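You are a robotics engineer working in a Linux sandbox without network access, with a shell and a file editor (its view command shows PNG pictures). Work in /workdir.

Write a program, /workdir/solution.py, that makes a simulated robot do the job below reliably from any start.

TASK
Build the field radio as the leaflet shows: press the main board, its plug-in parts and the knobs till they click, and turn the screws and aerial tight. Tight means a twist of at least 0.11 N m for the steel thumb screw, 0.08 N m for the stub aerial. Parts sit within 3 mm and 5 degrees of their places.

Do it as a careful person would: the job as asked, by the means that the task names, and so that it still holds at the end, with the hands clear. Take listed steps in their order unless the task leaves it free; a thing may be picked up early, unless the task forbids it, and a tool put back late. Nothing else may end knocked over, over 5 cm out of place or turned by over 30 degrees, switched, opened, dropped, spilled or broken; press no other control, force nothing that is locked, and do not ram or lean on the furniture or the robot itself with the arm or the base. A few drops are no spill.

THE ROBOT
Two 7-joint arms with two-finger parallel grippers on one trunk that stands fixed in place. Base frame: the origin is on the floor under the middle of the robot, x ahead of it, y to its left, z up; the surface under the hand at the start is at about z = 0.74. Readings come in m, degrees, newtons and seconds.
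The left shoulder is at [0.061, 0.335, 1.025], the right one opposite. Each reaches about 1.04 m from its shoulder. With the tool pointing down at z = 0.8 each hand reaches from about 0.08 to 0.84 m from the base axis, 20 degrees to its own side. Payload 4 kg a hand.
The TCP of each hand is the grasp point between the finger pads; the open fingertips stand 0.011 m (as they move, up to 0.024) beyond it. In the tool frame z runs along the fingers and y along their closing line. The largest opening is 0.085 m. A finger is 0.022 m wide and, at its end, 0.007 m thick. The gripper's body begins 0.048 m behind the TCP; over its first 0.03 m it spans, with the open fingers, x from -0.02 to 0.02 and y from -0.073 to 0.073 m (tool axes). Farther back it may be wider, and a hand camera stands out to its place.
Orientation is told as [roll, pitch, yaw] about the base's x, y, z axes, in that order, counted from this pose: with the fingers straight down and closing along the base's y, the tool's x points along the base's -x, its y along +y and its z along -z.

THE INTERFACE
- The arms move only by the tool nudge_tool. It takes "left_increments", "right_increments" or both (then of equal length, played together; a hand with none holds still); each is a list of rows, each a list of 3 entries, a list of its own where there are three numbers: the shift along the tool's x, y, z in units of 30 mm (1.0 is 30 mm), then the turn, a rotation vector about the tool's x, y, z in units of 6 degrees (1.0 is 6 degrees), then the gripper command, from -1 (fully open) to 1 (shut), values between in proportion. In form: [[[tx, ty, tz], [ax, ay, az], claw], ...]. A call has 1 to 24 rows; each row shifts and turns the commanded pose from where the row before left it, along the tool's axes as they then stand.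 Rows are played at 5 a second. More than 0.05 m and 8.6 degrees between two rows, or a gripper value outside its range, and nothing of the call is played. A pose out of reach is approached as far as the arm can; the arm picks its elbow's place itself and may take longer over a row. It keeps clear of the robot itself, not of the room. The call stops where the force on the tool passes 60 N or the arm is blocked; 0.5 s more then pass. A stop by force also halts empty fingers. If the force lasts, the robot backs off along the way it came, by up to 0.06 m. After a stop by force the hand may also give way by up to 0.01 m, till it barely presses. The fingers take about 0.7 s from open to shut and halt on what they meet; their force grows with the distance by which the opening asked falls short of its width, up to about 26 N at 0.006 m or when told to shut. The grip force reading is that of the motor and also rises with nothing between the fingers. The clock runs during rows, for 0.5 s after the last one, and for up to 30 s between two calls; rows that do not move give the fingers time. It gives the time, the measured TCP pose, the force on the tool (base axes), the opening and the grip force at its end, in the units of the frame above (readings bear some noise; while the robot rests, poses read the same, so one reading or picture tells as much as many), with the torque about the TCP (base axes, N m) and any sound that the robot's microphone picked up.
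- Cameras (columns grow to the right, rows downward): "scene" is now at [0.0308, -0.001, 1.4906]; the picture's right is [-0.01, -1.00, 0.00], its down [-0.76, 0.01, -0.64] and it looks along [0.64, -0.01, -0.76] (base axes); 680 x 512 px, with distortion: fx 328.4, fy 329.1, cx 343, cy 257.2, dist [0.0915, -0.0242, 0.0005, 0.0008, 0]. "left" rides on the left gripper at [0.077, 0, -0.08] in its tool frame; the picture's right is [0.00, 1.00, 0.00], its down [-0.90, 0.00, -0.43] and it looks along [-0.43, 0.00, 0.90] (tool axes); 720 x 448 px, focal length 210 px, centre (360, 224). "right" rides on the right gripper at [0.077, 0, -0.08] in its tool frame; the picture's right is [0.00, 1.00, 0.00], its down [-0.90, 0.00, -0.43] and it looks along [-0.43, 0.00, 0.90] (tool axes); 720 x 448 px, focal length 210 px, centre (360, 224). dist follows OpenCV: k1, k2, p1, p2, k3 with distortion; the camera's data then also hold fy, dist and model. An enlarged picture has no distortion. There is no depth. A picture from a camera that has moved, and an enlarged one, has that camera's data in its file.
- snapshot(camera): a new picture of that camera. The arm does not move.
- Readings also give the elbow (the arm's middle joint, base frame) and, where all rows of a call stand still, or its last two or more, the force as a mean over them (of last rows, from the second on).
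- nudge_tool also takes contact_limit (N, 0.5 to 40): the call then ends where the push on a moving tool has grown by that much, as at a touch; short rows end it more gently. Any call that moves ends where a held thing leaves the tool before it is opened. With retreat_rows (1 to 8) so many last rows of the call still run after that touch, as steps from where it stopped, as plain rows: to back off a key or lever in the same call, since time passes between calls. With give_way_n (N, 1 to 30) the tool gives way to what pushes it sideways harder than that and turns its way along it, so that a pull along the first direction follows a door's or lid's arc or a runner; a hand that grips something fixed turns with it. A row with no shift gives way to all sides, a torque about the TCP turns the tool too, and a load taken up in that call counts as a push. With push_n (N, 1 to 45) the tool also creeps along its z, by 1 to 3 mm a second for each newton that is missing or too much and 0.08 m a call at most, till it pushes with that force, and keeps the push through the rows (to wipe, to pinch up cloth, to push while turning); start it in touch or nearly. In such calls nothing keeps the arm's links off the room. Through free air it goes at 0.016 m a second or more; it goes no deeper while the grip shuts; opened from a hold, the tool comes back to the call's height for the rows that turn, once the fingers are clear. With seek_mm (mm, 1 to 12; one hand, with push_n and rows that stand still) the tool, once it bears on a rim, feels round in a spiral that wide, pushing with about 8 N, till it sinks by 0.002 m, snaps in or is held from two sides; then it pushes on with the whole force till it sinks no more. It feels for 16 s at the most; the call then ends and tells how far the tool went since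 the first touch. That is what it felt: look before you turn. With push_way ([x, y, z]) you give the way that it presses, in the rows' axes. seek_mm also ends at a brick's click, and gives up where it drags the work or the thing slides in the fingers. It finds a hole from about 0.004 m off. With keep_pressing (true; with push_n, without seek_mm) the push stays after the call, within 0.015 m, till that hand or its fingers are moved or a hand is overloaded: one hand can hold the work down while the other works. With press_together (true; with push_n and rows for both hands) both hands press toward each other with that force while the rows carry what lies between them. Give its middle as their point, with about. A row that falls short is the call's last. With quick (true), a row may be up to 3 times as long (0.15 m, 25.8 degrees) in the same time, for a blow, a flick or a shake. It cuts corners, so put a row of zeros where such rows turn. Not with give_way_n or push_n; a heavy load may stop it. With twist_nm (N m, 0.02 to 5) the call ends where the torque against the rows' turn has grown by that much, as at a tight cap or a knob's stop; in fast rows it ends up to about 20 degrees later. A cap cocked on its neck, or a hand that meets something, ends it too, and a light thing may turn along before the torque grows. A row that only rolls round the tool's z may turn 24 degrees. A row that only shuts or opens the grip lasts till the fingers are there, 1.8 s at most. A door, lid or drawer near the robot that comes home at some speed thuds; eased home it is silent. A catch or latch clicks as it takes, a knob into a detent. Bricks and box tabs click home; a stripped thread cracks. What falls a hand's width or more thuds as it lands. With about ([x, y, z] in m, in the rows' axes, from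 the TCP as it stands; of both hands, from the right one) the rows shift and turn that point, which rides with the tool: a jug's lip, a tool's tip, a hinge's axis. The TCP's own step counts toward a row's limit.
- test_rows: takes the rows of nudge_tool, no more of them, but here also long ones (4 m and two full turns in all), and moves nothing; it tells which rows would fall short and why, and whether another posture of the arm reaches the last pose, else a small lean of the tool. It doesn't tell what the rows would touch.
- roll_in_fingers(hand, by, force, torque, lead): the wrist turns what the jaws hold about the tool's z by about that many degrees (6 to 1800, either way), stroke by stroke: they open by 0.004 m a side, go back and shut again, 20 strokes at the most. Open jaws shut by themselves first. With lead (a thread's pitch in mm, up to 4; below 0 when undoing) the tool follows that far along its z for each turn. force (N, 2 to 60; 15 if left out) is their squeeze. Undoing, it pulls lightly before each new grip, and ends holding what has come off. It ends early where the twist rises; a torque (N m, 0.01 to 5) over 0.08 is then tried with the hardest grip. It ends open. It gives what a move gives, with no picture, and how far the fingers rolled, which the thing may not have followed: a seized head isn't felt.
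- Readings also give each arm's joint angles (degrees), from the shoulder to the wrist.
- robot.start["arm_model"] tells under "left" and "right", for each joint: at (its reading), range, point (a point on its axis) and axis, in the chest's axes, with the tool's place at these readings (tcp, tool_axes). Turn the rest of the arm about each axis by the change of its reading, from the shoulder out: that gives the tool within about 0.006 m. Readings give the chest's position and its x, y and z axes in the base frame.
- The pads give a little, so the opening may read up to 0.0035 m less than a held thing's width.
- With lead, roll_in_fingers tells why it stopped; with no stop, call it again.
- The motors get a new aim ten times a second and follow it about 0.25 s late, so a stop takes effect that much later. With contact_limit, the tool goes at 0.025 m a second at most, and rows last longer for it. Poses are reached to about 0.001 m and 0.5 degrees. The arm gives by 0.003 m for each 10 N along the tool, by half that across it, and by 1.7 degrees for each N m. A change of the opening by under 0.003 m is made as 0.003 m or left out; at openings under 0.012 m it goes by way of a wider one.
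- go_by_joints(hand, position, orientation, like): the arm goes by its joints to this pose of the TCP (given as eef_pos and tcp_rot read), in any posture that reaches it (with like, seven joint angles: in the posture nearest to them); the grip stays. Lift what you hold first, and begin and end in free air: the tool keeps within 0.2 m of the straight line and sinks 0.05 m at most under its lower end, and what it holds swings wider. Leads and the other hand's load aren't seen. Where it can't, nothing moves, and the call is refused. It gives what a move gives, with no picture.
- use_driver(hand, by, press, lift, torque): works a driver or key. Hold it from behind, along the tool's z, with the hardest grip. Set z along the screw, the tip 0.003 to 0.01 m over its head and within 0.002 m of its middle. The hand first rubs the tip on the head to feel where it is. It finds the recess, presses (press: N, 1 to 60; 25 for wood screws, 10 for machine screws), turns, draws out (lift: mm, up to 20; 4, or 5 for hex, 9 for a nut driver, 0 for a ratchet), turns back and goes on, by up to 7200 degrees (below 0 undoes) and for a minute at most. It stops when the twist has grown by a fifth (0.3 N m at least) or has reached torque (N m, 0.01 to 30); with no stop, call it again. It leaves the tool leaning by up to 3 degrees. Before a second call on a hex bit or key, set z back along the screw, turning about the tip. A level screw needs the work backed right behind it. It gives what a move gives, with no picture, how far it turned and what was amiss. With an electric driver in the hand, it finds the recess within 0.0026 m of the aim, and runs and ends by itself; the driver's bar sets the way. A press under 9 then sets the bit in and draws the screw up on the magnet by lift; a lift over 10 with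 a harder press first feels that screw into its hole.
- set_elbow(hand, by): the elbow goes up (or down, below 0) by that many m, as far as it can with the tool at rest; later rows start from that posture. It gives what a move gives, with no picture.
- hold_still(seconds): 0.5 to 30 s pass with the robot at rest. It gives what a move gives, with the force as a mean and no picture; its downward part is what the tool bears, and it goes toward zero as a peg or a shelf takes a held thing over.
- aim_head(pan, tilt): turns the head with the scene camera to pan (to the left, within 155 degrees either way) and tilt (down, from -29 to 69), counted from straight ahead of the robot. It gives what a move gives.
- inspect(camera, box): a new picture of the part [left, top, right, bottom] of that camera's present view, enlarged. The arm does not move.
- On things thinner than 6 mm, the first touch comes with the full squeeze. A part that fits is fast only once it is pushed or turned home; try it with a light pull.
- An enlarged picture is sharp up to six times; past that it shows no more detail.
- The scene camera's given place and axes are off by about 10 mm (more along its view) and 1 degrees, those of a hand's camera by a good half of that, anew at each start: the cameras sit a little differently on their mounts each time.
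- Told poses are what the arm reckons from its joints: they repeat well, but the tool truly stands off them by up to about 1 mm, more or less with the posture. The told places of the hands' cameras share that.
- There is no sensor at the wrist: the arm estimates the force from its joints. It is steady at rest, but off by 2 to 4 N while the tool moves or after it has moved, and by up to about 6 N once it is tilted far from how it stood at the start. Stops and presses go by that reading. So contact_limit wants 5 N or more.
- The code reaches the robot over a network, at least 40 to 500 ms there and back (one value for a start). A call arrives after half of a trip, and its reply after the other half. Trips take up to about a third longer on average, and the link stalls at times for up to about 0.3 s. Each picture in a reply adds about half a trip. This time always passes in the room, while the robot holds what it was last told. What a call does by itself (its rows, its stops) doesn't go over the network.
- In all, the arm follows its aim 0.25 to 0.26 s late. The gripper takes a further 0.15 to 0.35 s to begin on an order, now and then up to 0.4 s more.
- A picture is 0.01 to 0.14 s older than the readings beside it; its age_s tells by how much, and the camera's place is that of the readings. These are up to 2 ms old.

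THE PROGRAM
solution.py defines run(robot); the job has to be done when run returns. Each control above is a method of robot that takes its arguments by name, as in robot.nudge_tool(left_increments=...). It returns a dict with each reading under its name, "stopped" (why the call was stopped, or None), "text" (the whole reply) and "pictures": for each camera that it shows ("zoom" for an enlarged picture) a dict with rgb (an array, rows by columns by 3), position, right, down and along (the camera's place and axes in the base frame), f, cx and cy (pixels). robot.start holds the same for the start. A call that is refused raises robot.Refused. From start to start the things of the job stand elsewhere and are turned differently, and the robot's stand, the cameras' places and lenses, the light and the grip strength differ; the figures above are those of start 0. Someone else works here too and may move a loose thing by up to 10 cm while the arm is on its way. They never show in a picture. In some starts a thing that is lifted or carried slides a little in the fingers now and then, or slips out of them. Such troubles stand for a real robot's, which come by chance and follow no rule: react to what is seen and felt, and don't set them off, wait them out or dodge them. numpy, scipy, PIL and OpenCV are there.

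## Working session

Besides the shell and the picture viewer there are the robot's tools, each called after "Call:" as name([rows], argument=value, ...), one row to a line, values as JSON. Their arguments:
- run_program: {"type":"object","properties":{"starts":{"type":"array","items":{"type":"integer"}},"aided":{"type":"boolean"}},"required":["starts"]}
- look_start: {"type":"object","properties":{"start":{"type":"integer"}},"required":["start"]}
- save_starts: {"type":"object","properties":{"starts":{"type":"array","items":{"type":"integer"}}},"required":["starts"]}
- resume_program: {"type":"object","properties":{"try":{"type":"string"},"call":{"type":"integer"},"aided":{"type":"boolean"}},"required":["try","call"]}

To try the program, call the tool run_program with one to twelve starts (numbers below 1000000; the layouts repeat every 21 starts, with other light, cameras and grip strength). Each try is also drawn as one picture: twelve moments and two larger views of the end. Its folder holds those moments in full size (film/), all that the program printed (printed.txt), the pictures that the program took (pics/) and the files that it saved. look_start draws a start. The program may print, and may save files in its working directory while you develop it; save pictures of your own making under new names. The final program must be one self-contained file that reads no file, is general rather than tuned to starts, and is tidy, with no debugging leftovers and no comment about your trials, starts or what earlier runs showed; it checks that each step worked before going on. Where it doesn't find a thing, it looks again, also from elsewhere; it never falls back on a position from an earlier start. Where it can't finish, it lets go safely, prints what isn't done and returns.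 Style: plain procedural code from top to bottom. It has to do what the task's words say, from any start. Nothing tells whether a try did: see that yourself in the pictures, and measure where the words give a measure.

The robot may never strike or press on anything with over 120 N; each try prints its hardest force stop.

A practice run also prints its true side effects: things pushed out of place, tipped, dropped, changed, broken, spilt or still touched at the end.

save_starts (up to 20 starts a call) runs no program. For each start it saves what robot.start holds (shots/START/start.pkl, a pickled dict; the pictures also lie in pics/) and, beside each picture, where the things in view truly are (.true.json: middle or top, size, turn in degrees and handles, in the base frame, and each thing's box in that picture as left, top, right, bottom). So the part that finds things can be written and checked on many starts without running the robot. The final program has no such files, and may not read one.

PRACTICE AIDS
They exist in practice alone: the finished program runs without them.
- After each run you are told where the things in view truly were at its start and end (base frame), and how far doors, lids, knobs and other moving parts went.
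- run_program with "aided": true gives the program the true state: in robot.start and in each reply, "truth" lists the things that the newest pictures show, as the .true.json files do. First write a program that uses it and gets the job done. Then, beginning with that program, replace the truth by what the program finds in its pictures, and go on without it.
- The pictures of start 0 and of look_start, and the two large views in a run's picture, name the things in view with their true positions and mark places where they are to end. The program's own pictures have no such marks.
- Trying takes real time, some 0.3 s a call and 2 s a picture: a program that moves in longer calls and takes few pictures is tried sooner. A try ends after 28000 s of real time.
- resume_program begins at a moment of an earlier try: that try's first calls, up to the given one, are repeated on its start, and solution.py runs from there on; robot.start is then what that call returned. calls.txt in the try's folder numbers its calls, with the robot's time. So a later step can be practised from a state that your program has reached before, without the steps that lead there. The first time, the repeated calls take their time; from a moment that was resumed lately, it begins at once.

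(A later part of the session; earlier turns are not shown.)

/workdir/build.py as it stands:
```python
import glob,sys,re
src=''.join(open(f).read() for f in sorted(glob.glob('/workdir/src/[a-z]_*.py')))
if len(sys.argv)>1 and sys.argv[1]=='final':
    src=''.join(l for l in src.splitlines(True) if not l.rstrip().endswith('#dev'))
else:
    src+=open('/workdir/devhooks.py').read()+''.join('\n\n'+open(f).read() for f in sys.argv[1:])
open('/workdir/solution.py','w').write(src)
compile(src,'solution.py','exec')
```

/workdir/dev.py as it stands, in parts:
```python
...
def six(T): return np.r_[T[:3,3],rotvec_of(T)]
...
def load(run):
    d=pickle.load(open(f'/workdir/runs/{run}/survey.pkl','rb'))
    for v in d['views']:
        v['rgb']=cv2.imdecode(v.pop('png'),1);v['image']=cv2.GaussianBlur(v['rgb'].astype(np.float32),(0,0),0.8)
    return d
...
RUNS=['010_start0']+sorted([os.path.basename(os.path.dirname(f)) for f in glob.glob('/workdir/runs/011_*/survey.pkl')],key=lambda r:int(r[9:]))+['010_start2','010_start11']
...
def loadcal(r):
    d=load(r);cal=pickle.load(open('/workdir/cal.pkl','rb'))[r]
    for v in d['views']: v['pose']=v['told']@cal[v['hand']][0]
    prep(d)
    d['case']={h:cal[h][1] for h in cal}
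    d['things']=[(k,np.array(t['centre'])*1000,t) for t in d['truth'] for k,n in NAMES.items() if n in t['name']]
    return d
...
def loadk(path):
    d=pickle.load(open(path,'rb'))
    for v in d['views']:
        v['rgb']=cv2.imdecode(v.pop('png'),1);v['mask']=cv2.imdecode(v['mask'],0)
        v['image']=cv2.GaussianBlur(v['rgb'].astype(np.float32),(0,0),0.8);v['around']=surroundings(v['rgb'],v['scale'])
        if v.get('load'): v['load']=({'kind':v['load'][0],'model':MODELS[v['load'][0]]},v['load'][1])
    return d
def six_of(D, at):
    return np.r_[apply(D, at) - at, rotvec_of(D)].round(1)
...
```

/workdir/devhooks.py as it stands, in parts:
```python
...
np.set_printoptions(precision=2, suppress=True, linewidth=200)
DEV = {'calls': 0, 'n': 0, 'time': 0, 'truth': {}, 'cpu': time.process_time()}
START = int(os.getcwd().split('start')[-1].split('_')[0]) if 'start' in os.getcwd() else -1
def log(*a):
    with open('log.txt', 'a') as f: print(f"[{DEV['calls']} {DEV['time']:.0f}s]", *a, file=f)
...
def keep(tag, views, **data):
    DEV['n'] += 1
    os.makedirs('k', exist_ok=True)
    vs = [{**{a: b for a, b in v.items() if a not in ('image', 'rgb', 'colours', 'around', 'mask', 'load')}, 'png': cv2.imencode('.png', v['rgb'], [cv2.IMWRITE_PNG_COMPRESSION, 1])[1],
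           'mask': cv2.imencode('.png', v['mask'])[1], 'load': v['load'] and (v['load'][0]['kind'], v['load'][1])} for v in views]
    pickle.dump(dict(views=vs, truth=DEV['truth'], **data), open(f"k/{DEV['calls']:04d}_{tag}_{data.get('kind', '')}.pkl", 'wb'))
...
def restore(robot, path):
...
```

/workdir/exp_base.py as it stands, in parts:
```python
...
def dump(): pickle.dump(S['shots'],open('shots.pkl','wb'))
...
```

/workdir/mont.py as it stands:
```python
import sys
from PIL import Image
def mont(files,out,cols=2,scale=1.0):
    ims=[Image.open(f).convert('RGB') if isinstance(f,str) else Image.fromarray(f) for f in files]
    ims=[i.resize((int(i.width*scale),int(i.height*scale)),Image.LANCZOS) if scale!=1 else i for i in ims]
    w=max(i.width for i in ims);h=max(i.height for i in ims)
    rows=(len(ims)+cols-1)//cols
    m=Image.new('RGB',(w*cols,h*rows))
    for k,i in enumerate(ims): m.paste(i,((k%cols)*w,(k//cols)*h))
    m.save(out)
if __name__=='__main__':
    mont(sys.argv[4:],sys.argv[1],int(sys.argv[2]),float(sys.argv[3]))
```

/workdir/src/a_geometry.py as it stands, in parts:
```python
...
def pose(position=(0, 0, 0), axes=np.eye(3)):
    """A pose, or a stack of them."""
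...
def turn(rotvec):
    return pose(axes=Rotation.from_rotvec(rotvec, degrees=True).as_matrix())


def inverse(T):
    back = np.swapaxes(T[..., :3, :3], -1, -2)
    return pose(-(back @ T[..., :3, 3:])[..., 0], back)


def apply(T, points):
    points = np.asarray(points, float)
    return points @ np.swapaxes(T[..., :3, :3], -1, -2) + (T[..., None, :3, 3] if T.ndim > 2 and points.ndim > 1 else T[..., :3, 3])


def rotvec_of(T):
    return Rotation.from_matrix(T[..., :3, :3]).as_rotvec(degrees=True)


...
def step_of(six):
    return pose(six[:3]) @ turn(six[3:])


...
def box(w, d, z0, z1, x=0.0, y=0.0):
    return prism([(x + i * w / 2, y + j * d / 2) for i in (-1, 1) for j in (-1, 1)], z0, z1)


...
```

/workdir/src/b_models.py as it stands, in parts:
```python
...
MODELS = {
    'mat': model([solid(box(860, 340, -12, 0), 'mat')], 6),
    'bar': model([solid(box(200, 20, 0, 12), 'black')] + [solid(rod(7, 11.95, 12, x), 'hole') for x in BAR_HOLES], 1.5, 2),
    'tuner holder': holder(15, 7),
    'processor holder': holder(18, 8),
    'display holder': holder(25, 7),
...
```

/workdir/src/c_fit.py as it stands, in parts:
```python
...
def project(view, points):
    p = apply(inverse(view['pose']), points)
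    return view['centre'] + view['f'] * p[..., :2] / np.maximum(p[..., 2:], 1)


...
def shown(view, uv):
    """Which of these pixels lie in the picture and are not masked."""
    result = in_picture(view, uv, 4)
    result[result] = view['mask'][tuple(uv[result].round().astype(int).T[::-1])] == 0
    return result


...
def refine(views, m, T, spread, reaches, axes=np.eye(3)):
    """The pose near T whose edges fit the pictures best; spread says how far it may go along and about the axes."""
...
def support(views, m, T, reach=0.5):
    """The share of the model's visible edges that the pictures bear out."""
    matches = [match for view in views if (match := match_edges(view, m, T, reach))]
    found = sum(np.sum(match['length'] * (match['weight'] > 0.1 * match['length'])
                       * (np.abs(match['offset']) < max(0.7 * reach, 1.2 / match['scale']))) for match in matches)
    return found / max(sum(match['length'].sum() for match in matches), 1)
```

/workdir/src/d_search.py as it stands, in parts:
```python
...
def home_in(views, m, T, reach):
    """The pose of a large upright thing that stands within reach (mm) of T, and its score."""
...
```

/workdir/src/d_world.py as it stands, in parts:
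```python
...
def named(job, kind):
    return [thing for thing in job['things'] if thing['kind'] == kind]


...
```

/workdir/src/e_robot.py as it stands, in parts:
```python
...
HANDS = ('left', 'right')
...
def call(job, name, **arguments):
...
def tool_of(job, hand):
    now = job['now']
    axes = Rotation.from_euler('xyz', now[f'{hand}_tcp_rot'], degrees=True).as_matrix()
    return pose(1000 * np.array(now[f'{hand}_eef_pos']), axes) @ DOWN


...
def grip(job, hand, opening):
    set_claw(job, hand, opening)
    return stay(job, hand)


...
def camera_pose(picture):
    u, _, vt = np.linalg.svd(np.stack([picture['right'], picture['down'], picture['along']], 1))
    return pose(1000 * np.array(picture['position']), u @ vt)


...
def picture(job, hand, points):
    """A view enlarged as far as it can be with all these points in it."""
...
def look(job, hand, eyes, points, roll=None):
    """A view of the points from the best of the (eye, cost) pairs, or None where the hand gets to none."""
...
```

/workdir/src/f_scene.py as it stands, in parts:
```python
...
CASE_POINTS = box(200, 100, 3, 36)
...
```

```bash
cd /workdir; export OMP_NUM_THREADS=1 OPENBLAS_NUM_THREADS=1; cat > t27.py <<'EOF'
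from dev import *
import sys
for run in ('012_start9',):
    job=pickle.load(open(sorted(glob.glob(f'runs/{run}/ck_*'))[0],'rb'))[0]
    print(run,{h:(six(job['lens'][h]['told'])) for h in HANDS})
    for f in sorted(glob.glob(f'runs/{run}/k/*'))[:16]:
        d=pickle.load(open(f,'rb'))
        for v in d['views'][:5]:
            T=v['tool'];c=inverse(T)@v['told']
            print(f[-22:],v['hand'][0],T[:3,3].round(),'x',T[:3,0].round(1),'cam',c[:3,3].round(1),'base diff',(T[:3,:3]@(c[:3,3]-(77,0,-80))).round(1),rotvec_of(inverse(job['lens'][v['hand']]['told'])@c))
EOF
python t27.py
```

```text
012_start9 {'left': array([ 77.5 ,   1.2 , -80.  , -20.05, -19.9 ,  88.33]), 'right': array([ 77.06,  -1.7 , -80.43, -20.08, -19.83,  88.24])}
/k/0000_find_case_.pkl l [535.  95. 997.] x [-1.  0. -0.] cam [ 77.5   1.2 -80. ] base diff [-0.5  1.2 -0. ] [0. 0. 0.]
/k/0000_find_case_.pkl r [ 468. -276. 1076.] x [-1.  0. -0.] cam [ 77.1  -1.7 -80.4] base diff [-0.1 -1.7  0.4] [0. 0. 0.]
/k/0015_calibrate_.pkl l [541.  82. 895.] x [ 0.9 -0.   0.5] cam [ 76.4  -0.8 -79.6] base diff [-0.3  0.8 -0.6] [-0.06 -0.26 -0.17]
/k/0015_calibrate_.pkl l [692.  30. 877.] x [-1.  0.  0.] cam [ 77.7   1.2 -79.5] base diff [-0.7  1.2 -0.5] [-0.16  0.09 -0.09]
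/k/0015_calibrate_.pkl l [703.  43. 876.] x [ 0.  1. -0.] cam [ 78.3  -0.3 -80.2] base diff [-0.3  1.3  0.2] [ 0.06 -0.1  -0.05]
/k/0015_calibrate_.pkl l [541.  82. 895.] x [ 0.9 -0.   0.5] cam [ 76.3  -0.4 -79.4] base diff [-0.3  0.4 -0.9] [-0.05 -0.31 -0.21]
/k/0049_calibrate_.pkl r [542. -32. 904.] x [0.8 0.  0.5] cam [ 77.1   1.6 -80.2] base diff [ 0.  -1.6  0.2] [-0.06 -0.29  0.06]
/k/0049_calibrate_.pkl r [684. -18. 887.] x [-0.9  0.5  0. ] cam [ 76.3  -1.5 -79.6] base diff [-0.1 -1.7 -0.4] [ 0.01 -0.12 -0.07]
/k/0049_calibrate_.pkl r [639.  35. 886.] x [-0. -1. -0.] cam [ 78.7  -0.3 -80.4] base diff [ 0.3 -1.7  0.4] [-0.07 -0.11 -0.04]
/k/0049_calibrate_.pkl r [542. -32. 904.] x [0.8 0.  0.5] cam [ 77.2   1.6 -80. ] base diff [ 0.2 -1.6  0.1] [-0.09 -0.29  0.12]
rt9/k/0070_survey_.pkl l [535.  95. 997.] x [-1.  0. -0.] cam [ 77.5   1.2 -80. ] base diff [-0.5  1.2 -0. ] [0. 0. 0.]
rt9/k/0070_survey_.pkl r [ 468. -276. 1076.] x [-1.  0. -0.] cam [ 77.1  -1.7 -80.4] base diff [-0.1 -1.7  0.4] [0. 0. 0.]
rt9/k/0070_survey_.pkl l [541.  82. 895.] x [ 0.9 -0.   0.5] cam [ 76.4  -0.6 -79.3] base diff [-0.2  0.6 -0.9] [-0.06 -0.31 -0.24]
rt9/k/0070_survey_.pkl r [542. -32. 904.] x [0.8 0.  0.5] cam [ 77.2   1.6 -80. ] base diff [ 0.2 -1.6  0.1] [-0.1  -0.29  0.12]
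rt9/k/0070_survey_.pkl l [478. 442. 927.] x [0.8 0.  0.6] cam [ 76.8  -0.4 -80. ] base diff [-0.2  0.4 -0.1] [-0.07 -0.25 -0.12]
9/k/0078_close_lid.pkl l [680. 383. 848.] x [ 0.  -1.   0.2] cam [ 75.8   0.7 -80.5] base diff [-0.7  1.2  0.2] [-0.07 -0.16 -0.13]
9/k/0078_close_lid.pkl l [755. 334. 848.] x [-0.  -1.   0.2] cam [ 76.6   0.8 -80.1] base diff [-0.8  0.4  0.1] [-0.   -0.16 -0.06]
t9/k/0085_held_lid.pkl l [777. 308. 844.] x [-0.  -1.   0.2] cam [ 75.8   0.4 -80.3] base diff [-0.4  1.3  0.1] [-0.05 -0.08 -0.11]
/k/0091_radio_case.pkl l [665. 104. 871.] x [ 0.  -1.   0.2] cam [ 76.1   0.6 -80.4] base diff [-0.6  1.   0.2] [-0.   -0.02  0.02]
/k/0091_radio_case.pkl l [738.  53. 870.] x [-0.  -1.   0.2] cam [ 75.3   0.7 -80.4] base diff [-0.7  1.7  0.1] [-0.08 -0.11 -0.08]
/k/0094_radio_case.pkl l [665. 104. 871.] x [ 0.  -1.   0.2] cam [ 76.1   0.6 -80.4] base diff [-0.6  1.   0.2] [-0.   -0.02  0.02]
/k/0094_radio_case.pkl l [738.  53. 870.] x [-0.  -1.   0.2] cam [ 75.3   0.7 -80.4] base diff [-0.7  1.7  0.1] [-0.08 -0.11 -0.08]
/k/0094_radio_case.pkl l [712.  30. 847.] x [-0.  -1.   0.2] cam [ 76.    0.3 -80.1] base diff [-0.3  1.  -0.1] [-0.09 -0.05 -0.1 ]
t9/k/0095_held_lid.pkl l [712.  30. 847.] x [-0.  -1.   0.2] cam [ 76.    0.2 -80.1] base diff [-0.2  1.  -0.1] [-0.09 -0.05 -0.11]
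k/0114_close_screw.pkl r [ 687. -250.  817.] x [-0.1  0.6  0.8] cam [ 75.   -1.2 -81.4] base diff [-0.5 -2.6 -0.5] [-0.01 -0.19  0.05]
k/0114_close_screw.pkl r [ 587. -275.  818.] x [-0.1  0.7  0.7] cam [ 75.9  -0.6 -81.2] base diff [-0.1 -1.7 -0. ] [ 0.06 -0.26 -0.01]
/k/0121_held_screw.pkl r [ 610. -203.  813.] x [-0.2  0.8  0.6] cam [ 75.8  -0.5 -81.3] base diff [ 0.1 -1.8  0.3] [ 0.13 -0.24 -0.01]
rt9/k/0128_bar_bar.pkl r [ 521. -310.  828.] x [ 0.1 -0.6 -0.8] cam [ 77.4   0.3 -81.5] base diff [ 0.  -1.5  0.5] [-0.16  0.04  0.06]
rt9/k/0128_bar_bar.pkl r [ 570. -309.  828.] x [ 0.1 -0.6 -0.8] cam [ 77.5   0.9 -81.9] base diff [-0.5 -2.   0.7] [-0.07 -0.11  0.03]
rt9/k/0131_bar_bar.pkl r [ 521. -310.  828.] x [ 0.1 -0.6 -0.8] cam [ 77.4   0.3 -81.5] base diff [ 0.  -1.5  0.5] [-0.16  0.04  0.06]
rt9/k/0131_bar_bar.pkl r [ 570. -309.  828.] x [ 0.1 -0.6 -0.8] cam [ 77.5   0.9 -81.9] base diff [-0.5 -2.   0.7] [-0.07 -0.11  0.03]
rt9/k/0131_bar_bar.pkl r [ 571. -361.  803.] x [ 0.1 -0.6 -0.8] cam [ 78.1   0.4 -82.5] base diff [ 0.2 -2.7  0.6] [-0.04 -0.1   0.05]
/k/0132_held_screw.pkl r [ 571. -361.  803.] x [ 0.1 -0.6 -0.8] cam [ 78.    0.3 -82. ] base diff [ 0.2 -2.2  0.4] [-0.09 -0.08  0.06]
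k/0142_close_screw.pkl r [ 518. -396.  832.] x [ 1. -0.  0.] cam [ 76.8   1.8 -79.7] base diff [-0.2 -1.8 -0.4] [-0.16 -0.08  0.11]
k/0142_close_screw.pkl r [ 517. -319.  832.] x [ 1. -0. -0.] cam [ 76.8   2.4 -80.7] base diff [-0.2 -2.4  0.7] [ 0.02 -0.32 -0.07]
/k/0149_held_screw.pkl r [ 565. -346.  827.] x [1. 0. 0.] cam [ 76.7   1.4 -80.2] base diff [-0.3 -1.4  0.3] [-0.01 -0.2  -0.02]
```

```bash
cd /workdir; export OMP_NUM_THREADS=1 OPENBLAS_NUM_THREADS=1; cat > t28.py <<'EOF'
from dev import *
for s in range(12):
    st=pickle.load(open(f'shots/{s}/start.pkl','rb'));job={'now':st};o=[]
    for h in HANDS:
        T=tool_of(job,h);C=camera_pose(st['pictures'][h]);c=inverse(T)@C
        o.append(np.r_[T[:3,:3]@(c[:3,3]-(77,0,-80)),rotvec_of(c)])
    print(s,*o)
print({k:v for k,v in st.items() if k not in('pictures','arm_model','text')})
print(st['arm_model']['left'])
EOF
python t28.py; sed -n 1,32p runs/012_start9/texts.txt | cut -c1-200
```

```text
0 [  0.16   0.9   -0.03 -20.05 -19.96  88.4 ] [ -0.9   -1.23   0.3  -20.08 -19.93  88.34]
1 [ -0.1   -1.03  -0.1  -20.03 -19.94  88.29] [  0.8    1.33   0.5  -20.01 -19.91  88.32]
2 [ -0.94  -0.11  -0.03 -20.02 -19.94  88.3 ] [  1.34  -1.     0.43 -19.99 -19.96  88.33]
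3 [ -0.6    0.77  -0.   -19.95 -19.9   88.33] [ -0.22  -1.06   0.07 -19.9  -19.9   88.38]
4 [ -0.6   -0.3   -0.1  -20.08 -20.01  88.38] [  1.5    0.57   0.3  -20.11 -20.04  88.34]
5 [  0.7    0.67  -0.   -19.92 -19.99  88.37] [ -0.76  -0.4    0.43 -19.88 -20.05  88.39]
6 [ -0.7    0.27   0.2  -19.86 -19.95  88.29] [  1.14  -1.03   0.33 -19.93 -19.94  88.34]
7 [  0.8    0.6    0.   -20.01 -19.95  88.44] [ -1.06   0.16   0.33 -20.01 -19.92  88.43]
8 [  1.     0.27  -0.1  -19.98 -20.01  88.35] [ -1.26   0.27   0.43 -20.01 -20.    88.36]
9 [ -0.5    1.2   -0.   -20.05 -19.9   88.33] [ -0.06  -1.7    0.43 -20.08 -19.83  88.24]
10 [ -1.2    0.6   -0.1  -20.04 -20.04  88.35] [  1.4   -1.1    0.1  -20.07 -20.01  88.41]
11 [ -0.26   0.5    0.33 -19.85 -20.05  88.39] [ -0.26  -0.8   -0.07 -19.85 -20.01  88.39]
{'stopped': None, 'time': 0.0, 'left_eef_pos': [0.4381, 0.1397, 1.0742], 'left_tcp_rot': [0.0, -0.1, 0.0], 'left_contact_force': [0.0, 0.0, 0.0], 'left_wrist_torque': [0.0, 0.0, 0.0], 'left_gripper_width': 0.0851, 'left_grasp_force': 0.0, 'left_joint angles': [8.7, 17.3, -24.7, 82.4, 7.2, 81.8, 146.5], 'left_elbow': [0.182, 0.3171, 1.4271], 'right_eef_pos': [0.4127, -0.2031, 1.0814], 'right_tcp_rot': [0.0, -0.1, 0.0], 'right_contact_force': [0.0, 0.0, 0.0], 'right_wrist_torque': [0.0, 0.0, 0.0], 'right_gripper_width': 0.0851, 'right_grasp_force': 0.1, 'right_joint angles': [-31.3, 21.6, -72.1, 88.9, 20.6, 84.5, 138.3], 'right_elbow': [0.1819, -0.4159, 1.418], 'chest position': [-0.0, -0.0, 1.0248], 'chest axes': [[1.0, -0.0004, 0.0], [0.0004, 1.0, 0.0], [0.0, 0.0, 1.0]], 'head pan, tilt': [8.4, 50.9]}
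{'at': [8.74, 17.26, -24.71, 82.43, 7.24, 81.79, 146.51], 'range': [[-175.0, 175.0], [-126.0, 126.0], [-175.0, 175.0], [2.0, 145.0], [-175.0, 175.0], [-117.0, 117.0], [-175.0, 175.0]], 'point': [[0.06, 0.33, -0.1284], [0.0608, 0.3353, 0.0], [0.1235, 0.3321, 0.2009], [0.1818, 0.3173, 0.4026], [0.3504, 0.1981, 0.3739], [0.4378, 0.1401, 0.359], [0.438, 0.1399, 0.1915]], 'axis': [[0.0, 0.0, -1.0], [0.152, 0.9884, 0.0], [0.2932, -0.0451, 0.955], [0.5327, 0.8372, -0.124], [0.8256, -0.5463, -0.1413], [0.5519, 0.8339, 0.0007], [0.0015, -0.0002, -1.0]], 'slides': [False, False, False, False, False, False, False], 'tcp': [0.4382, 0.1399, 0.0495], 'tool_axes': [[-1.0, 0.0002, -0.0015], [0.0002, 1.0, -0.0002], [0.0015, -0.0002, -1.0]]}
1 test_rows {} every row is in reach
2 nudge_tool {} time: 9.3
left_eef_pos: [0.535, 0.0946, 0.9966]
left_tcp_rot: [0.0, 0.0, 0.0]
left_contact_force: [0.7, 0.2, 0.1]
left_wrist_torque: [-0.04, 0.09, -0.03]
left_gripper_width: 0.0851
left_grasp_force: 0.0
left_joint angles: [11.0, 35.2, -28.2, 70.7, 16.2, 77.9, 141.9]
left_elbow: [0.297, 0.29, 1.3698]
right_eef_pos: [0.3578, -0.4716, 1.0543]
right_tcp_rot: [-0.1, 0.3, -152.0]
right_contact_force: [-1.4, 2.4, 0.7]
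right_wrist_torque: [-0.28, -0.11, -0.1]
right_gripper_width: 0.0851
right_grasp_force: 0.1
right_joint angles: [-65.4, 6.1, -43.4, 100.4, 4.1, 75.1, 49.1]
right_elbow: [0.0701, -0.3701, 1.4439]
right joints allow a turn about the tool's z of: [220.0, -190.0]
chest position: [0.0, 0.0, 1.0248]
chest axes: [[1.0, 0.0, 0.0], [0.0, 1.0, 0.0], [0.0, 0.0, 1.0]]
head pan, tilt: [-5.4, 37.9]
3 nudge_tool {} time: 11.3
left_eef_pos: [0.535, 0.0947, 0.9966]
left_tcp_rot: [0.0, 0.0, 0.0]
left_contact_force: [0.7, 0.2, -0.1]
left_wrist_torque: [-0.06, 0.11, -0.03]
left_gripper_width: 0.0851
left_grasp_force: 0.1
left_joint angles: [11.0, 35.2, -28.2, 70.7, 16.2, 77.9, 141.9]
left_elbow: [0.297, 0.29, 1.3698]
right_eef_pos: [0.3306, -0.5205, 1.0489]
```

```bash
cd /workdir; export OMP_NUM_THREADS=1 OPENBLAS_NUM_THREADS=1; cat > t29.py <<'EOF'
from dev import *
import os
m=MODELS['case']
if not os.path.exists('sight.pkl'):
    out={}
    for r in RUNS[:12]:
        d=loadcal(r)
        for h in HANDS:
            L=[]
            for v in d['views']:
                if v['hand']!=h or v['tag'] in('pads','start'): continue
                T=d['case'][h]
                uv=project(v,apply(T,CASE_POINTS))
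                if shown(v,uv).mean()<0.7: continue
                T,sc=home_in([v],m,T,7);T=refine([v],m,T,(2,2,3,1,1,1),(0.6,0.4))
                su=support([v],m,T)
                if su>0.6: L.append(dict(tag=v['tag'],told=v['told'],tool=v['tool'],f=v['f'],centre=v['centre'],rel=inverse(v['pose'])@T,su=su))
            out[r,h]=(L,d['case'][h]);print(r,h,[(l['tag'],round(l['su'],2)) for l in L],flush=True)
    pickle.dump(out,open('sight.pkl','wb'))
EOF
time python t29.py | cut -c1-200
```

```text
010_start0 left [('case', np.float64(0.73)), ('case', np.float64(0.71))]
010_start0 right [('case', np.float64(0.79)), ('case', np.float64(0.82))]
011_start1 left [('case', np.float64(0.81)), ('case', np.float64(0.79))]
011_start1 right [('case', np.float64(0.82)), ('case', np.float64(0.83))]
011_start3 left [('case', np.float64(0.74)), ('case', np.float64(0.74))]
011_start3 right [('case', np.float64(0.81)), ('case', np.float64(0.83))]
011_start4 left [('case', np.float64(0.78)), ('case', np.float64(0.75))]
011_start4 right [('case', np.float64(0.79)), ('case', np.float64(0.76))]
011_start5 left [('case', np.float64(0.84)), ('case', np.float64(0.75))]
011_start5 right [('case', np.float64(0.69)), ('case', np.float64(0.82))]
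011_start6 left [('case', np.float64(0.79)), ('case', np.float64(0.77))]
011_start6 right [('case', np.float64(0.66)), ('case', np.float64(0.63))]
011_start7 left [('case', np.float64(0.79)), ('case', np.float64(0.78))]
011_start7 right [('case', np.float64(0.83)), ('case', np.float64(0.82))]
011_start8 left [('case', np.float64(0.84))]
011_start8 right [('case', np.float64(0.74)), ('case', np.float64(0.77))]
011_start9 left [('case', np.float64(0.85)), ('case', np.float64(0.82))]
011_start9 right [('case', np.float64(0.79)), ('case', np.float64(0.8))]
011_start10 left [('case', np.float64(0.75)), ('case', np.float64(0.76))]
011_start10 right [('case', np.float64(0.66)), ('case', np.float64(0.82))]
011_start12 left [('case', np.float64(0.83)), ('case', np.float64(0.79))]
011_start12 right [('case', np.float64(0.82)), ('case', np.float64(0.85))]
011_start13 left [('case', np.float64(0.81)), ('case', np.float64(0.79))]
011_start13 right [('case', np.float64(0.79)), ('case', np.float64(0.82))]
real	0m23.371s
user	0m23.020s
sys	0m0.299s
```

```bash
cd /workdir; cat > e4.py <<'EOF'
def run(robot):
    job = restore(robot, sorted(__import__('glob').glob(f'/workdir/runs/012_start{START}/ck_*'))[0]); DEV['calls'] = 0
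    job['claw'] = dict.fromkeys(HANDS, -1.0)
    for t in robot.start.get('truth', []): DEV['truth'][t['name']] = t
    case = named(job, 'case')[0]['pose']; rng = np.random.default_rng(START)
    points = apply(case, box(230, 130, 0, 40))
    for hand in HANDS:
        views = []
        for n, roll in enumerate([-130, -130, -90, -90, -45, -45, 0, 0, 45, 45, 90, 90, 130, 130]):
            eyes = [(case[:3, 3] + np.r_[rng.uniform(-200, 60), rng.uniform(-130, 130), rng.uniform(150, 230)], 0) for _ in range(4)]
            try: v = look(job, hand, eyes, points, roll)
            except Trouble as e: log(e); continue
            if not v: continue
            v['joints'] = job['now'][f'{hand}_joint angles']; v['tag'] = 'moved'; views.append(v)
            if n % 3 == 0:
                call(job, 'hold_still', seconds=1.0)
                v = picture(job, hand, points); v['tag'] = 'still'; v['joints'] = job['now'][f'{hand}_joint angles']; views.append(v)
        v = picture(job, hand, apply(tool_of(job, hand), box(30, 110, -35, 20))); v['tag'] = 'pads'; views.append(v)
        for w in (40, 20, 0):
            grip(job, hand, w)
            v = picture(job, hand, apply(tool_of(job, hand), box(30, w + 25, -35, 25))); v['tag'] = 'pads'; views.append(v)
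        keep('cal' + hand, views, case=case, lens=job['lens'][hand])
    log('wall', time.time() - DEV['wall'])
EOF
sed -i "s/'cpu': time.process_time()}/'cpu': time.process_time(), 'wall': time.time()}/; s/print(f\"\[{DEV\['calls'\]} {DEV\['time'\]:.0f}s\]\"/print(f\"[{DEV['calls']} {DEV['time']:.0f}s w{time.time() - DEV['wall']:.0f}]\"/" devhooks.py; grep -n "def log" -A1 devhooks.py; python build.py e4.py
```

```text
8:def log(*a):
9-    with open('log.txt', 'a') as f: print(f"[{DEV['calls']} {DEV['time']:.0f}s w{time.time() - DEV['wall']:.0f}]", *a, file=f)
```

Call:
run_program(starts=[4,5,9,13], aided=true)

```text
start 4: the program ran to its end; ended at 162 s after 128 calls; force stops 0; side effects: none; picture: runs/013_start4/film.png
truly, at the start (base frame, m): orange battery middle [0.509, 0.32, 0.759], turned 108.0 degrees; radio lid middle [0.77, 0.35, 0.78], turned -90.0 degrees; green main board middle [0.645, 0.345, 0.771], turned -90.0 degrees; red tuner module middle [0.727, -0.103, 0.76], turned 92.0 degrees; blue processor module middle [0.869, -0.279, 0.75], turned 158.0 degrees; purple display module middle [0.76, -0.321, 0.761], turned -124.0 degrees; silver crystal middle [0.611, 0.097, 0.758], turned 89.0 degrees; black buzzer middle [0.604, -0.417, 0.749], turned 30.0 degrees; tin shield middle [0.522, 0.107, 0.762], turned -178.0 degrees; steel thumb screw middle [0.542, -0.167, 0.762], turned 142.0 degrees; steel thumb screw middle [0.662, -0.114, 0.762], turned -88.0 degrees; steel thumb screw middle [0.493, -0.045, 0.748], turned 161.0 degrees; steel thumb screw middle [0.846, -0.333, 0.762], turned 135.0 degrees; black radio knob middle [0.551, -0.062, 0.761], turned -155.0 degrees; black radio knob middle [0.637, -0.196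, 0.761], turned 24.0 degrees; black radio knob middle [0.835, -0.133, 0.761], turned 97.0 degrees
truly, at the end (base frame, m): orange battery middle [0.509, 0.32, 0.759], turned 108.0 degrees; radio lid middle [0.77, 0.35, 0.78], turned -90.0 degrees; green main board middle [0.645, 0.345, 0.771], turned -90.0 degrees; red tuner module middle [0.727, -0.103, 0.76], turned 92.0 degrees; blue processor module middle [0.869, -0.279, 0.75], turned 158.0 degrees; purple display module middle [0.76, -0.321, 0.761], turned -124.0 degrees; silver crystal middle [0.611, 0.097, 0.758], turned 89.0 degrees; black buzzer middle [0.604, -0.417, 0.749], turned 30.0 degrees; tin shield middle [0.522, 0.107, 0.762], turned -178.0 degrees; steel thumb screw middle [0.542, -0.167, 0.762], turned 142.0 degrees; steel thumb screw middle [0.662, -0.114, 0.762], turned -88.0 degrees; steel thumb screw middle [0.493, -0.045, 0.748], turned 161.0 degrees; steel thumb screw middle [0.846, -0.333, 0.762], turned 135.0 degrees; black radio knob middle [0.551, -0.062, 0.761], turned -155.0 degrees; black radio knob middle [0.637, -0.196, 0.761], turned 24.0 degrees; black radio knob middle [0.835, -0.133, 0.761], turned 97.0 degrees

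start 5: the program ran to its end; ended at 163 s after 124 calls; force stops 0; side effects: none; picture: runs/013_start5/film.png
truly, at the start (base frame, m): orange battery middle [0.568, 0.398, 0.761], turned 138.0 degrees; radio lid middle [0.77, 0.4, 0.78], turned -90.0 degrees; green main board middle [0.645, 0.395, 0.771], turned -90.0 degrees; red tuner module middle [0.806, 0.051, 0.76], turned -120.0 degrees; blue processor module middle [0.804, 0.151, 0.76], turned 124.0 degrees; purple display module middle [0.636, -0.272, 0.761], turned -24.0 degrees; silver crystal middle [0.501, -0.186, 0.749], turned 146.0 degrees; black buzzer middle [0.696, -0.225, 0.761], turned -31.0 degrees; tin shield middle [0.835, -0.261, 0.762], turned -134.0 degrees; steel thumb screw middle [0.513, -0.04, 0.762], turned 154.0 degrees; steel thumb screw middle [0.559, -0.006, 0.762], turned -23.0 degrees; steel thumb screw middle [0.586, 0.088, 0.762], turned -86.0 degrees; steel thumb screw middle [0.716, -0.319, 0.753], turned -101.0 degrees; black radio knob middle [0.635, -0.135, 0.761], turned -159.0 degrees; black radio knob middle [0.591, -0.125, 0.761], turned 127.0 degrees; black radio knob middle [0.76, -0.123, 0.761], turned 106.0 degrees
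truly, at the end (base frame, m): orange battery middle [0.568, 0.398, 0.761], turned 138.0 degrees; radio lid middle [0.77, 0.4, 0.78], turned -90.0 degrees; green main board middle [0.645, 0.395, 0.771], turned -90.0 degrees; red tuner module middle [0.806, 0.051, 0.76], turned -120.0 degrees; blue processor module middle [0.804, 0.151, 0.76], turned 124.0 degrees; purple display module middle [0.636, -0.272, 0.761], turned -24.0 degrees; silver crystal middle [0.501, -0.186, 0.749], turned 146.0 degrees; black buzzer middle [0.696, -0.225, 0.761], turned -31.0 degrees; tin shield middle [0.835, -0.261, 0.762], turned -134.0 degrees; steel thumb screw middle [0.513, -0.04, 0.762], turned 154.0 degrees; steel thumb screw middle [0.559, -0.006, 0.762], turned -23.0 degrees; steel thumb screw middle [0.586, 0.088, 0.762], turned -86.0 degrees; steel thumb screw middle [0.716, -0.319, 0.753], turned -101.0 degrees; black radio knob middle [0.635, -0.135, 0.761], turned -159.0 degrees; black radio knob middle [0.591, -0.125, 0.761], turned 127.0 degrees; black radio knob middle [0.76, -0.123, 0.761], turned 106.0 degrees

start 9: the program ran to its end; ended at 145 s after 125 calls; force stops 0; side effects: none; picture: runs/013_start9/film.png
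truly, at the start (base frame, m): orange battery middle [0.569, 0.337, 0.761], turned -94.0 degrees; radio lid middle [0.77, 0.3, 0.78], turned -90.0 degrees; green main board middle [0.645, 0.295, 0.771], turned -90.0 degrees; red tuner module middle [0.608, -0.316, 0.76], turned -110.0 degrees; blue processor module middle [0.848, -0.334, 0.76], turned -85.0 degrees; purple display module middle [0.747, -0.209, 0.761], turned 115.0 degrees; silver crystal middle [0.891, -0.406, 0.746], turned 32.0 degrees; black buzzer middle [0.678, -0.298, 0.761], turned 72.0 degrees; tin shield middle [0.726, -0.357, 0.762], turned -120.0 degrees; steel thumb screw middle [0.653, -0.188, 0.762], turned 26.0 degrees; steel thumb screw middle [0.605, -0.182, 0.762], turned 106.0 degrees; steel thumb screw middle [0.711, -0.123, 0.762], turned -123.0 degrees; steel thumb screw middle [0.738, -0.294, 0.764], turned 17.0 degrees; black radio knob middle [0.659, -0.259, 0.761], turned -45.0 degrees; black radio knob middle [0.526, -0.173, 0.761], turned 77.0 degrees; black radio knob middle [0.565, -0.047, 0.761], turned -81.0 degrees
truly, at the end (base frame, m): orange battery middle [0.569, 0.337, 0.761], turned -94.0 degrees; radio lid middle [0.77, 0.3, 0.78], turned -90.0 degrees; green main board middle [0.645, 0.295, 0.771], turned -90.0 degrees; red tuner module middle [0.608, -0.316, 0.76], turned -110.0 degrees; blue processor module middle [0.848, -0.334, 0.76], turned -85.0 degrees; purple display module middle [0.747, -0.209, 0.761], turned 115.0 degrees; silver crystal middle [0.891, -0.406, 0.746], turned 32.0 degrees; black buzzer middle [0.678, -0.298, 0.761], turned 72.0 degrees; tin shield middle [0.726, -0.357, 0.762], turned -120.0 degrees; steel thumb screw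 middle [0.653, -0.188, 0.762], turned 26.0 degrees; steel thumb screw middle [0.605, -0.182, 0.762], turned 106.0 degrees; steel thumb screw middle [0.711, -0.123, 0.762], turned -123.0 degrees; steel thumb screw middle [0.738, -0.294, 0.764], turned 17.0 degrees; black radio knob middle [0.659, -0.259, 0.761], turned -45.0 degrees; black radio knob middle [0.526, -0.173, 0.761], turned 77.0 degrees; black radio knob middle [0.565, -0.047, 0.761], turned -81.0 degrees

start 13: the program ran to its end; ended at 137 s after 124 calls; force stops 0; side effects: none; picture: runs/013_start13/film.png
truly, at the start (base frame, m): orange battery middle [0.536, 0.199, 0.761], turned -24.0 degrees; radio lid middle [0.77, 0.35, 0.78], turned -90.0 degrees; green main board middle [0.645, 0.345, 0.771], turned -90.0 degrees; red tuner module middle [0.802, 0.129, 0.76], turned 72.0 degrees; blue processor module middle [0.519, -0.328, 0.76], turned 4.0 degrees; purple display module middle [0.801, 0.006, 0.761], turned -77.0 degrees; silver crystal middle [0.552, 0.069, 0.758], turned -24.0 degrees; black buzzer middle [0.568, 0.034, 0.761], turned -167.0 degrees; tin shield middle [0.766, -0.348, 0.762], turned -169.0 degrees; steel thumb screw middle [0.6, -0.124, 0.762], turned 75.0 degrees; steel thumb screw middle [0.616, -0.051, 0.762], turned 2.0 degrees; steel thumb screw middle [0.816, -0.249, 0.762], turned 81.0 degrees; steel thumb screw middle [0.662, -0.244, 0.762], turned 177.0 degrees; black radio knob middle [0.653, -0.158, 0.761], turned -1.0 degrees; black radio knob middle [0.52, -0.18, 0.761], turned -95.0 degrees; black radio knob middle [0.587, -0.345, 0.761], turned 31.0 degrees
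truly, at the end (base frame, m): orange battery middle [0.536, 0.199, 0.761], turned -24.0 degrees; radio lid middle [0.77, 0.35, 0.78], turned -90.0 degrees; green main board middle [0.645, 0.345, 0.771], turned -90.0 degrees; red tuner module middle [0.802, 0.129, 0.76], turned 72.0 degrees; blue processor module middle [0.519, -0.328, 0.76], turned 4.0 degrees; purple display module middle [0.801, 0.006, 0.761], turned -77.0 degrees; silver crystal middle [0.552, 0.069, 0.758], turned -24.0 degrees; black buzzer middle [0.568, 0.034, 0.761], turned -167.0 degrees; tin shield middle [0.766, -0.348, 0.762], turned -169.0 degrees; steel thumb screw middle [0.6, -0.124, 0.762], turned 75.0 degrees; steel thumb screw middle [0.616, -0.051, 0.762], turned 2.0 degrees; steel thumb screw middle [0.816, -0.249, 0.762], turned 81.0 degrees; steel thumb screw middle [0.662, -0.244, 0.762], turned 177.0 degrees; black radio knob middle [0.653, -0.158, 0.761], turned -1.0 degrees; black radio knob middle [0.52, -0.18, 0.761], turned -95.0 degrees; black radio knob middle [0.587, -0.345, 0.761], turned 31.0 degrees
```

```bash
cd /workdir; tail -1 runs/013_start*/log.txt | grep wall; export OMP_NUM_THREADS=1 OPENBLAS_NUM_THREADS=1; cat > t29.py <<'EOF'
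from dev import *
import os
m=MODELS['case']
if not os.path.exists('sight2.pkl'):
    out={}
    for f in sorted(glob.glob('runs/013_start*/k/*')):
        d=loadk(f);L=[]
        for v in d['views']:
            if v['tag']=='pads': continue
            T,sc=home_in([v],m,d['case'],14);T=refine([v],m,T,(2,2,3,1,1,1),(0.6,0.4))
            L.append(dict(tag=v['tag'],told=v['told'],tool=v['tool'],f=v['f'],centre=v['centre'],rel=inverse(v['pose'])@T,su=support([v],m,T),joints=v['joints']))
        out[f]=(L,d['case'],d['lens'])
    pickle.dump(out,open('sight2.pkl','wb'))
out=pickle.load(open('sight2.pkl','rb'))
NOM=pose((77,0,-80))@turn((-20.0,-19.96,88.35))
for f,(L,case,lens) in out.items():
    print(f,np.round([l['su'] for l in L],2))
    for name,src in (('cam',lambda l:l['told']),('tool',lambda l:l['tool']@NOM),('toolpos',lambda l:pose((l['tool']@NOM)[:3,3],l['told'][:3,:3]))):
        def res(x):
            E,C=step_of(x[:6]),case@step_of(x[6:])
            return np.array([ (project({**l,'pose':src(l)@E},apply(C,CASE_POINTS))-project({**l,'pose':pose()},apply(l['rel'],CASE_POINTS)))/l['f']*np.linalg.norm(l['rel'][:3,3]) for l in L]).reshape(len(L),-1)
        x=least_squares(lambda x:res(x).ravel(),np.zeros(12),loss='soft_l1',f_scale=0.5).x
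        r=np.sqrt((res(x)**2).mean(1))
        print(f'  {name:8s}rms',np.median(r).round(2),r.max().round(2),'E',x[:6].round(2),'case',six(case@step_of(x[6:])).round(1))
    print('  was',six(lens['error']))
EOF
time python t29.py | cut -c1-200
```

```text
runs/013_start13/k/0063_calleft_.pkl [0.82 0.54 0.78 0.5  0.84 0.84 0.81 0.75 0.77 0.78 0.79 0.78 0.75 0.76 0.8  0.74 0.63 0.61 0.83]
  cam     rms 0.32 1.94 E [ 2.41  0.77 10.86  0.32 -0.21  0.21] case [706.   69.8 751.9   0.   -0.1 -90. ]
  tool    rms 0.49 1.97 E [ 2.42  1.3  10.53  0.34 -0.27  0.26] case [704.8  69.5 752.6   0.1   0.  -90. ]
  toolpos rms 0.44 1.8 E [ 2.38  1.29 10.66  0.36 -0.21  0.15] case [704.9  69.2 752.4   0.   -0.1 -89.9]
  was [ 0.08  2.71  8.26  0.26  0.16 -1.03]
runs/013_start13/k/0124_calright_.pkl [0.77 0.63 0.72 0.76 0.58 0.59 0.71 0.77 0.89 0.88 0.66 0.81 0.62 0.69 0.7  0.74 0.63 0.57 0.81]
  cam     rms 0.25 1.37 E [-1.    1.33 -6.98  0.2   0.02 -0.21] case [703.1  69.7 752.1  -0.2  -0.1 -90. ]
  tool    rms 0.33 1.4 E [-0.78  1.17 -6.84  0.13 -0.03 -0.29] case [704.6  70.  751.7  -0.2   0.  -89.9]
  toolpos rms 0.37 1.49 E [-0.85  1.14 -6.84  0.14  0.02 -0.35] case [704.7  69.6 751.7  -0.3  -0.1 -89.8]
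  was [-0.95 -0.12 -6.91  0.12  0.06 -0.23]
runs/013_start4/k/0064_calleft_.pkl [0.76 0.81 0.77 0.84 0.73 0.69 0.78 0.71 0.74 0.74 0.71 0.82 0.75 0.81 0.77 0.69 0.67 0.76 0.79]
  cam     rms 0.27 0.53 E [ 1.33  2.26 -6.42 -0.39  0.09 -0.19] case [704.4  69.  752.4   0.2  -0.1 -90.1]
  tool    rms 0.4 0.89 E [ 1.54  2.08 -6.14 -0.43  0.02 -0.33] case [705.   69.6 752.2   0.1  -0.2 -90. ]
  toolpos rms 0.43 0.84 E [ 1.14  2.29 -6.14 -0.37  0.16 -0.37] case [705.3  69.8 752.2   0.2  -0.2 -89.9]
  was [ 1.68  1.69 -6.99 -0.45 -0.1   0.09]
runs/013_start4/k/0128_calright_.pkl [0.53 0.53 0.65 0.86 0.7  0.69 0.75 0.84 0.65 0.73 0.61 0.83 0.53 0.64 0.73 0.58 0.63 0.63 0.61]
  cam     rms 0.18 1.2 E [-2.4  -2.01 -0.79  0.16  0.05 -0.62] case [706.8  70.  752.4   0.2  -0.1 -90.1]
  tool    rms 0.34 1.48 E [-2.17 -2.22 -0.34  0.13 -0.01 -0.63] case [705.3  69.4 751.7   0.1  -0.1 -90.1]
  toolpos rms 0.3 1.42 E [-2.28 -2.25 -0.45  0.13  0.02 -0.62] case [705.5  69.6 751.8   0.2  -0.1 -90.1]
  was [-1.24 -0.22 -1.39  0.12 -0.04 -0.6 ]
runs/013_start5/k/0063_calleft_.pkl [0.66 0.65 0.78 0.69 0.79 0.79 0.83 0.82 0.8  0.8  0.81 0.6  0.74 0.71 0.84 0.79 0.66 0.67 0.69]
  cam     rms 0.16 0.8 E [ 5.29 -0.11 -7.25  0.08  0.17  0.07] case [705.2 120.5 751.8  -0.   -0.1 -90. ]
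  tool    rms 0.24 1.07 E [ 5.34  0.34 -7.34  0.13  0.14  0.05] case [704.8 120.  752.1   0.1  -0.1 -89.9]
  toolpos rms 0.25 1.67 E [ 5.41  0.37 -7.14  0.17  0.17 -0.11] case [704.9 119.8 751.9  -0.   -0.2 -89.8]
  was [ 5.94  1.18 -7.64  0.17  0.01  0.39]
runs/013_start5/k/0124_calright_.pkl [0.85 0.83 0.68 0.83 0.81 0.81 0.67 0.58 0.43 0.43 0.6  0.67 0.85 0.86 0.62 0.61 0.69 0.68 0.8 ]
  cam     rms 0.39 1.57 E [ 0.62  0.18 -8.61 -0.24 -0.51 -0.23] case [704.4 119.  752.    0.1  -0.1 -89.9]
  tool    rms 0.55 1.72 E [ 0.56 -0.17 -8.5  -0.32 -0.52 -0.3 ] case [705.3 120.  751.9   0.1  -0.1 -89.7]
  toolpos rms 0.45 1.56 E [ 0.37 -0.46 -8.23 -0.35 -0.41 -0.31] case [705.5 119.7 751.3   0.   -0.2 -89.8]
  was [-1.01  0.53 -8.26 -0.03 -0.32 -0.36]
runs/013_start9/k/0064_calleft_.pkl [0.81 0.82 0.84 0.8  0.76 0.71 0.78 0.84 0.77 0.79 0.8  0.74 0.53 0.71 0.83 0.68 0.66 0.68 0.85]
  cam     rms 0.23 1.26 E [-5.37  3.37 -5.79 -0.21 -0.5   0.1 ] case [704.5  21.3 752.2   0.2   0.1 -90. ]
  tool    rms 0.44 1.33 E [-5.57  3.8  -5.88 -0.18 -0.41 -0.2 ] case [704.9  20.1 752.5   0.   -0.  -89.8]
  toolpos rms 0.32 1.2 E [-5.59  3.68 -5.75 -0.17 -0.44 -0.08] case [705.   20.4 752.3   0.1   0.  -89.9]
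  was [-5.2   3.34 -6.54 -0.26 -0.17  0.09]
runs/013_start9/k/0125_calright_.pkl [0.59 0.57 0.88 0.76 0.66 0.67 0.71 0.71 0.74 0.66 0.71 0.71 0.76 0.77 0.79 0.82 0.65 0.65 0.55]
  cam     rms 0.32 1.19 E [ -3.9   -2.43 -12.44  -0.41   0.5    0.28] case [704.4  19.8 752.5   0.1  -0.1 -89.8]
  tool    rms 0.34 1.19 E [ -3.88  -2.27 -12.77  -0.41   0.49   0.4 ] case [704.3  21.  752.5   0.2  -0.1 -90. ]
  toolpos rms 0.33 1.37 E [ -3.95  -2.05 -12.87  -0.39   0.49   0.5 ] case [704.3  21.4 752.7   0.2   0.  -90. ]
  was [ -4.25  -1.4  -12.51  -0.26   0.24   0.55]tail: option used in invalid context -- 1

real	1m12.131s
user	1m10.951s
sys	0m0.505s
```

```bash
cd /workdir; grep -h wall runs/013_start*/log.txt; export OMP_NUM_THREADS=1 OPENBLAS_NUM_THREADS=1; cat > t30.py <<'EOF'
from dev import *
out=pickle.load(open('sight2.pkl','rb'))
NOM=pose((77,0,-80))@turn((-20.0,-19.96,88.35))
for f,(L,case,lens) in list(out.items())[2::2]:
    print(f)
    for a,b in zip(L,L[1:]):
        if b['tag']=='still':
            print(' still-diff',(b['told'][:3,3]-(b['tool']@NOM)[:3,3]).round(1),rotvec_of(b['told']@inverse(b['tool']@NOM)),'| tool moved',six_of(b['tool']@inverse(a['tool']),a['tool'][:3,3]),'cam moved',six_of(b['told']@inverse(a['told']),a['tool'][:3,3]),'seen',six_of(a['told']@a['rel']@inverse(b['rel'])@inverse(a['told']),case[:3,3]))
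EOF
python t30.py | sed 's/  */ /g' | cut -c1-220
```

```text
[124 136s w193] wall 193.48963618278503
[128 161s w213] wall 213.3142762184143
[124 162s w217] wall 217.4598684310913
[125 144s w198] wall 197.96216082572937
runs/013_start4/k/0064_calleft_.pkl
 still-diff [-0.8 -0.8 -0.1] [ 0.06 -0.05 0.04] | tool moved [-0.2 -0.3 0.1 -0. 0. -0.2] cam moved [-0. 0.1 0.1 0. -0. -0. ] seen [-0. -0.1 1.3 -0.3 0.2 0. ]
 still-diff [-0.4 -0.9 0. ] [ 0.07 -0.02 0.04] | tool moved [-0.2 -0.4 -0.1 0.1 -0. 0.1] cam moved [ 0.2 -0.2 0.1 0. 0. 0. ] seen [-0. 0.1 -0.5 0.1 0.4 0.1]
 still-diff [-0.5 -0.4 -0. ] [ 0.05 -0.04 -0.04] | tool moved [-0.5 0.2 0. -0.1 -0.1 0.2] cam moved [-0.1 0. 0.1 -0. -0. 0. ] seen [ 0.1 -0.1 0.2 -0.1 -0.1 0.1]
 still-diff [-0.8 -0.5 0.1] [ 0.04 -0.11 0.01] | tool moved [ 0.1 -0. -0.5 0. 0.1 -0.1] cam moved [ 0.1 -0. -0.1 0. 0. -0.1] seen [-0.2 -0.2 -0.1 -0.1 0.2 -0.1]
 still-diff [-0.6 -0.7 -0.1] [-0.03 -0.09 0.01] | tool moved [-0.2 -0.1 0.2 0.1 0. 0.1] cam moved [ 0.1 -0. 0.3 0. -0. 0. ] seen [ 0.2 0.1 1.2 -0.1 -0.2 0.1]
runs/013_start5/k/0063_calleft_.pkl
 still-diff [0.3 0.8 0. ] [-0.06 0.04 -0.05] | tool moved [-0.3 -0.3 0. 0. 0.2 -0.1] cam moved [ 0.1 -0. 0.1 0. 0. -0. ] seen [ 0.1 0. -0. -0. -0. -0. ]
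 still-diff [-0. 0.7 -0.4] [-0.02 -0.02 -0.01] | tool moved [ 0. 0.1 0. 0. 0. -0.1] cam moved [-0.1 -0. 0.1 -0. -0. 0. ] seen [ 0. -0. 0. 0. -0. -0.]
 still-diff [ 0.2 0.7 -0.3] [-0.05 0.02 -0.06] | tool moved [ 0.2 -0. 0.3 0. -0.1 0.1] cam moved [ 0. 0.1 0.2 -0. -0. 0. ] seen [ 0.1 0. 0.2 0. -0.1 0. ]
 still-diff [0.4 0.9 0. ] [-0.02 -0.01 -0.08] | tool moved [-0.2 -0.1 -0.2 0. 0. 0.1] cam moved [-0. 0.1 -0. 0. 0. 0. ] seen [-0.1 0.2 0.4 0.2 -0.1 0.1]
 still-diff [0.5 0.7 0.1] [-0.08 -0.01 -0.08] | tool moved [0. 0.4 0. 0. 0.1 0.1] cam moved [ 0.1 -0.2 0.2 0. -0. 0. ] seen [ 0.3 -0.1 0.1 0. -0.1 0. ]
runs/013_start9/k/0064_calleft_.pkl
 still-diff [-0.5 0.7 -0.1] [ 0.1 -0.02 0.1 ] | tool moved [-0.2 -0.5 0.1 -0.1 -0. -0.1] cam moved [-0.1 -0.1 0.1 -0. -0. -0. ] seen [-0.1 -0.2 0.2 -0. 0. -0.1]
 still-diff [-0.5 1. 0.1] [0.05 0.07 0.07] | tool moved [-0.6 -0.4 -0.7 -0.2 0.1 0. ] cam moved [ 0. 0. 0.2 -0.1 0. 0.1] seen [-0.1 -0.2 0.2 -0.2 -0. 0.1]
 still-diff [-0.6 1.1 -0.2] [0.06 0.01 0.05] | tool moved [-0.3 -0.4 -0.2 -0.1 0.1 0.1] cam moved [ 0.1 0. 0. -0. 0. 0. ] seen [ 0.1 0.2 -0. -0. 0.1 0. ]
 still-diff [-0.7 1.2 -0. ] [0.13 0.04 0.12] | tool moved [-0.3 -0.4 0. 0. -0.1 -0.1] cam moved [-0.1 -0.1 0.3 0. -0. -0. ] seen [ 0.1 -1.6 0.1 0.8 -0. -0.2]
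 still-diff [-0.3 1.3 -0.2] [ 0.11 -0.02 0.03] | tool moved [ 0.2 0.3 -0.2 -0. -0. 0.1] cam moved [ 0.1 0. -0.1 0. -0. 0. ] seen [ 0.3 0.1 -0. 0.1 -0. 0.1]
```

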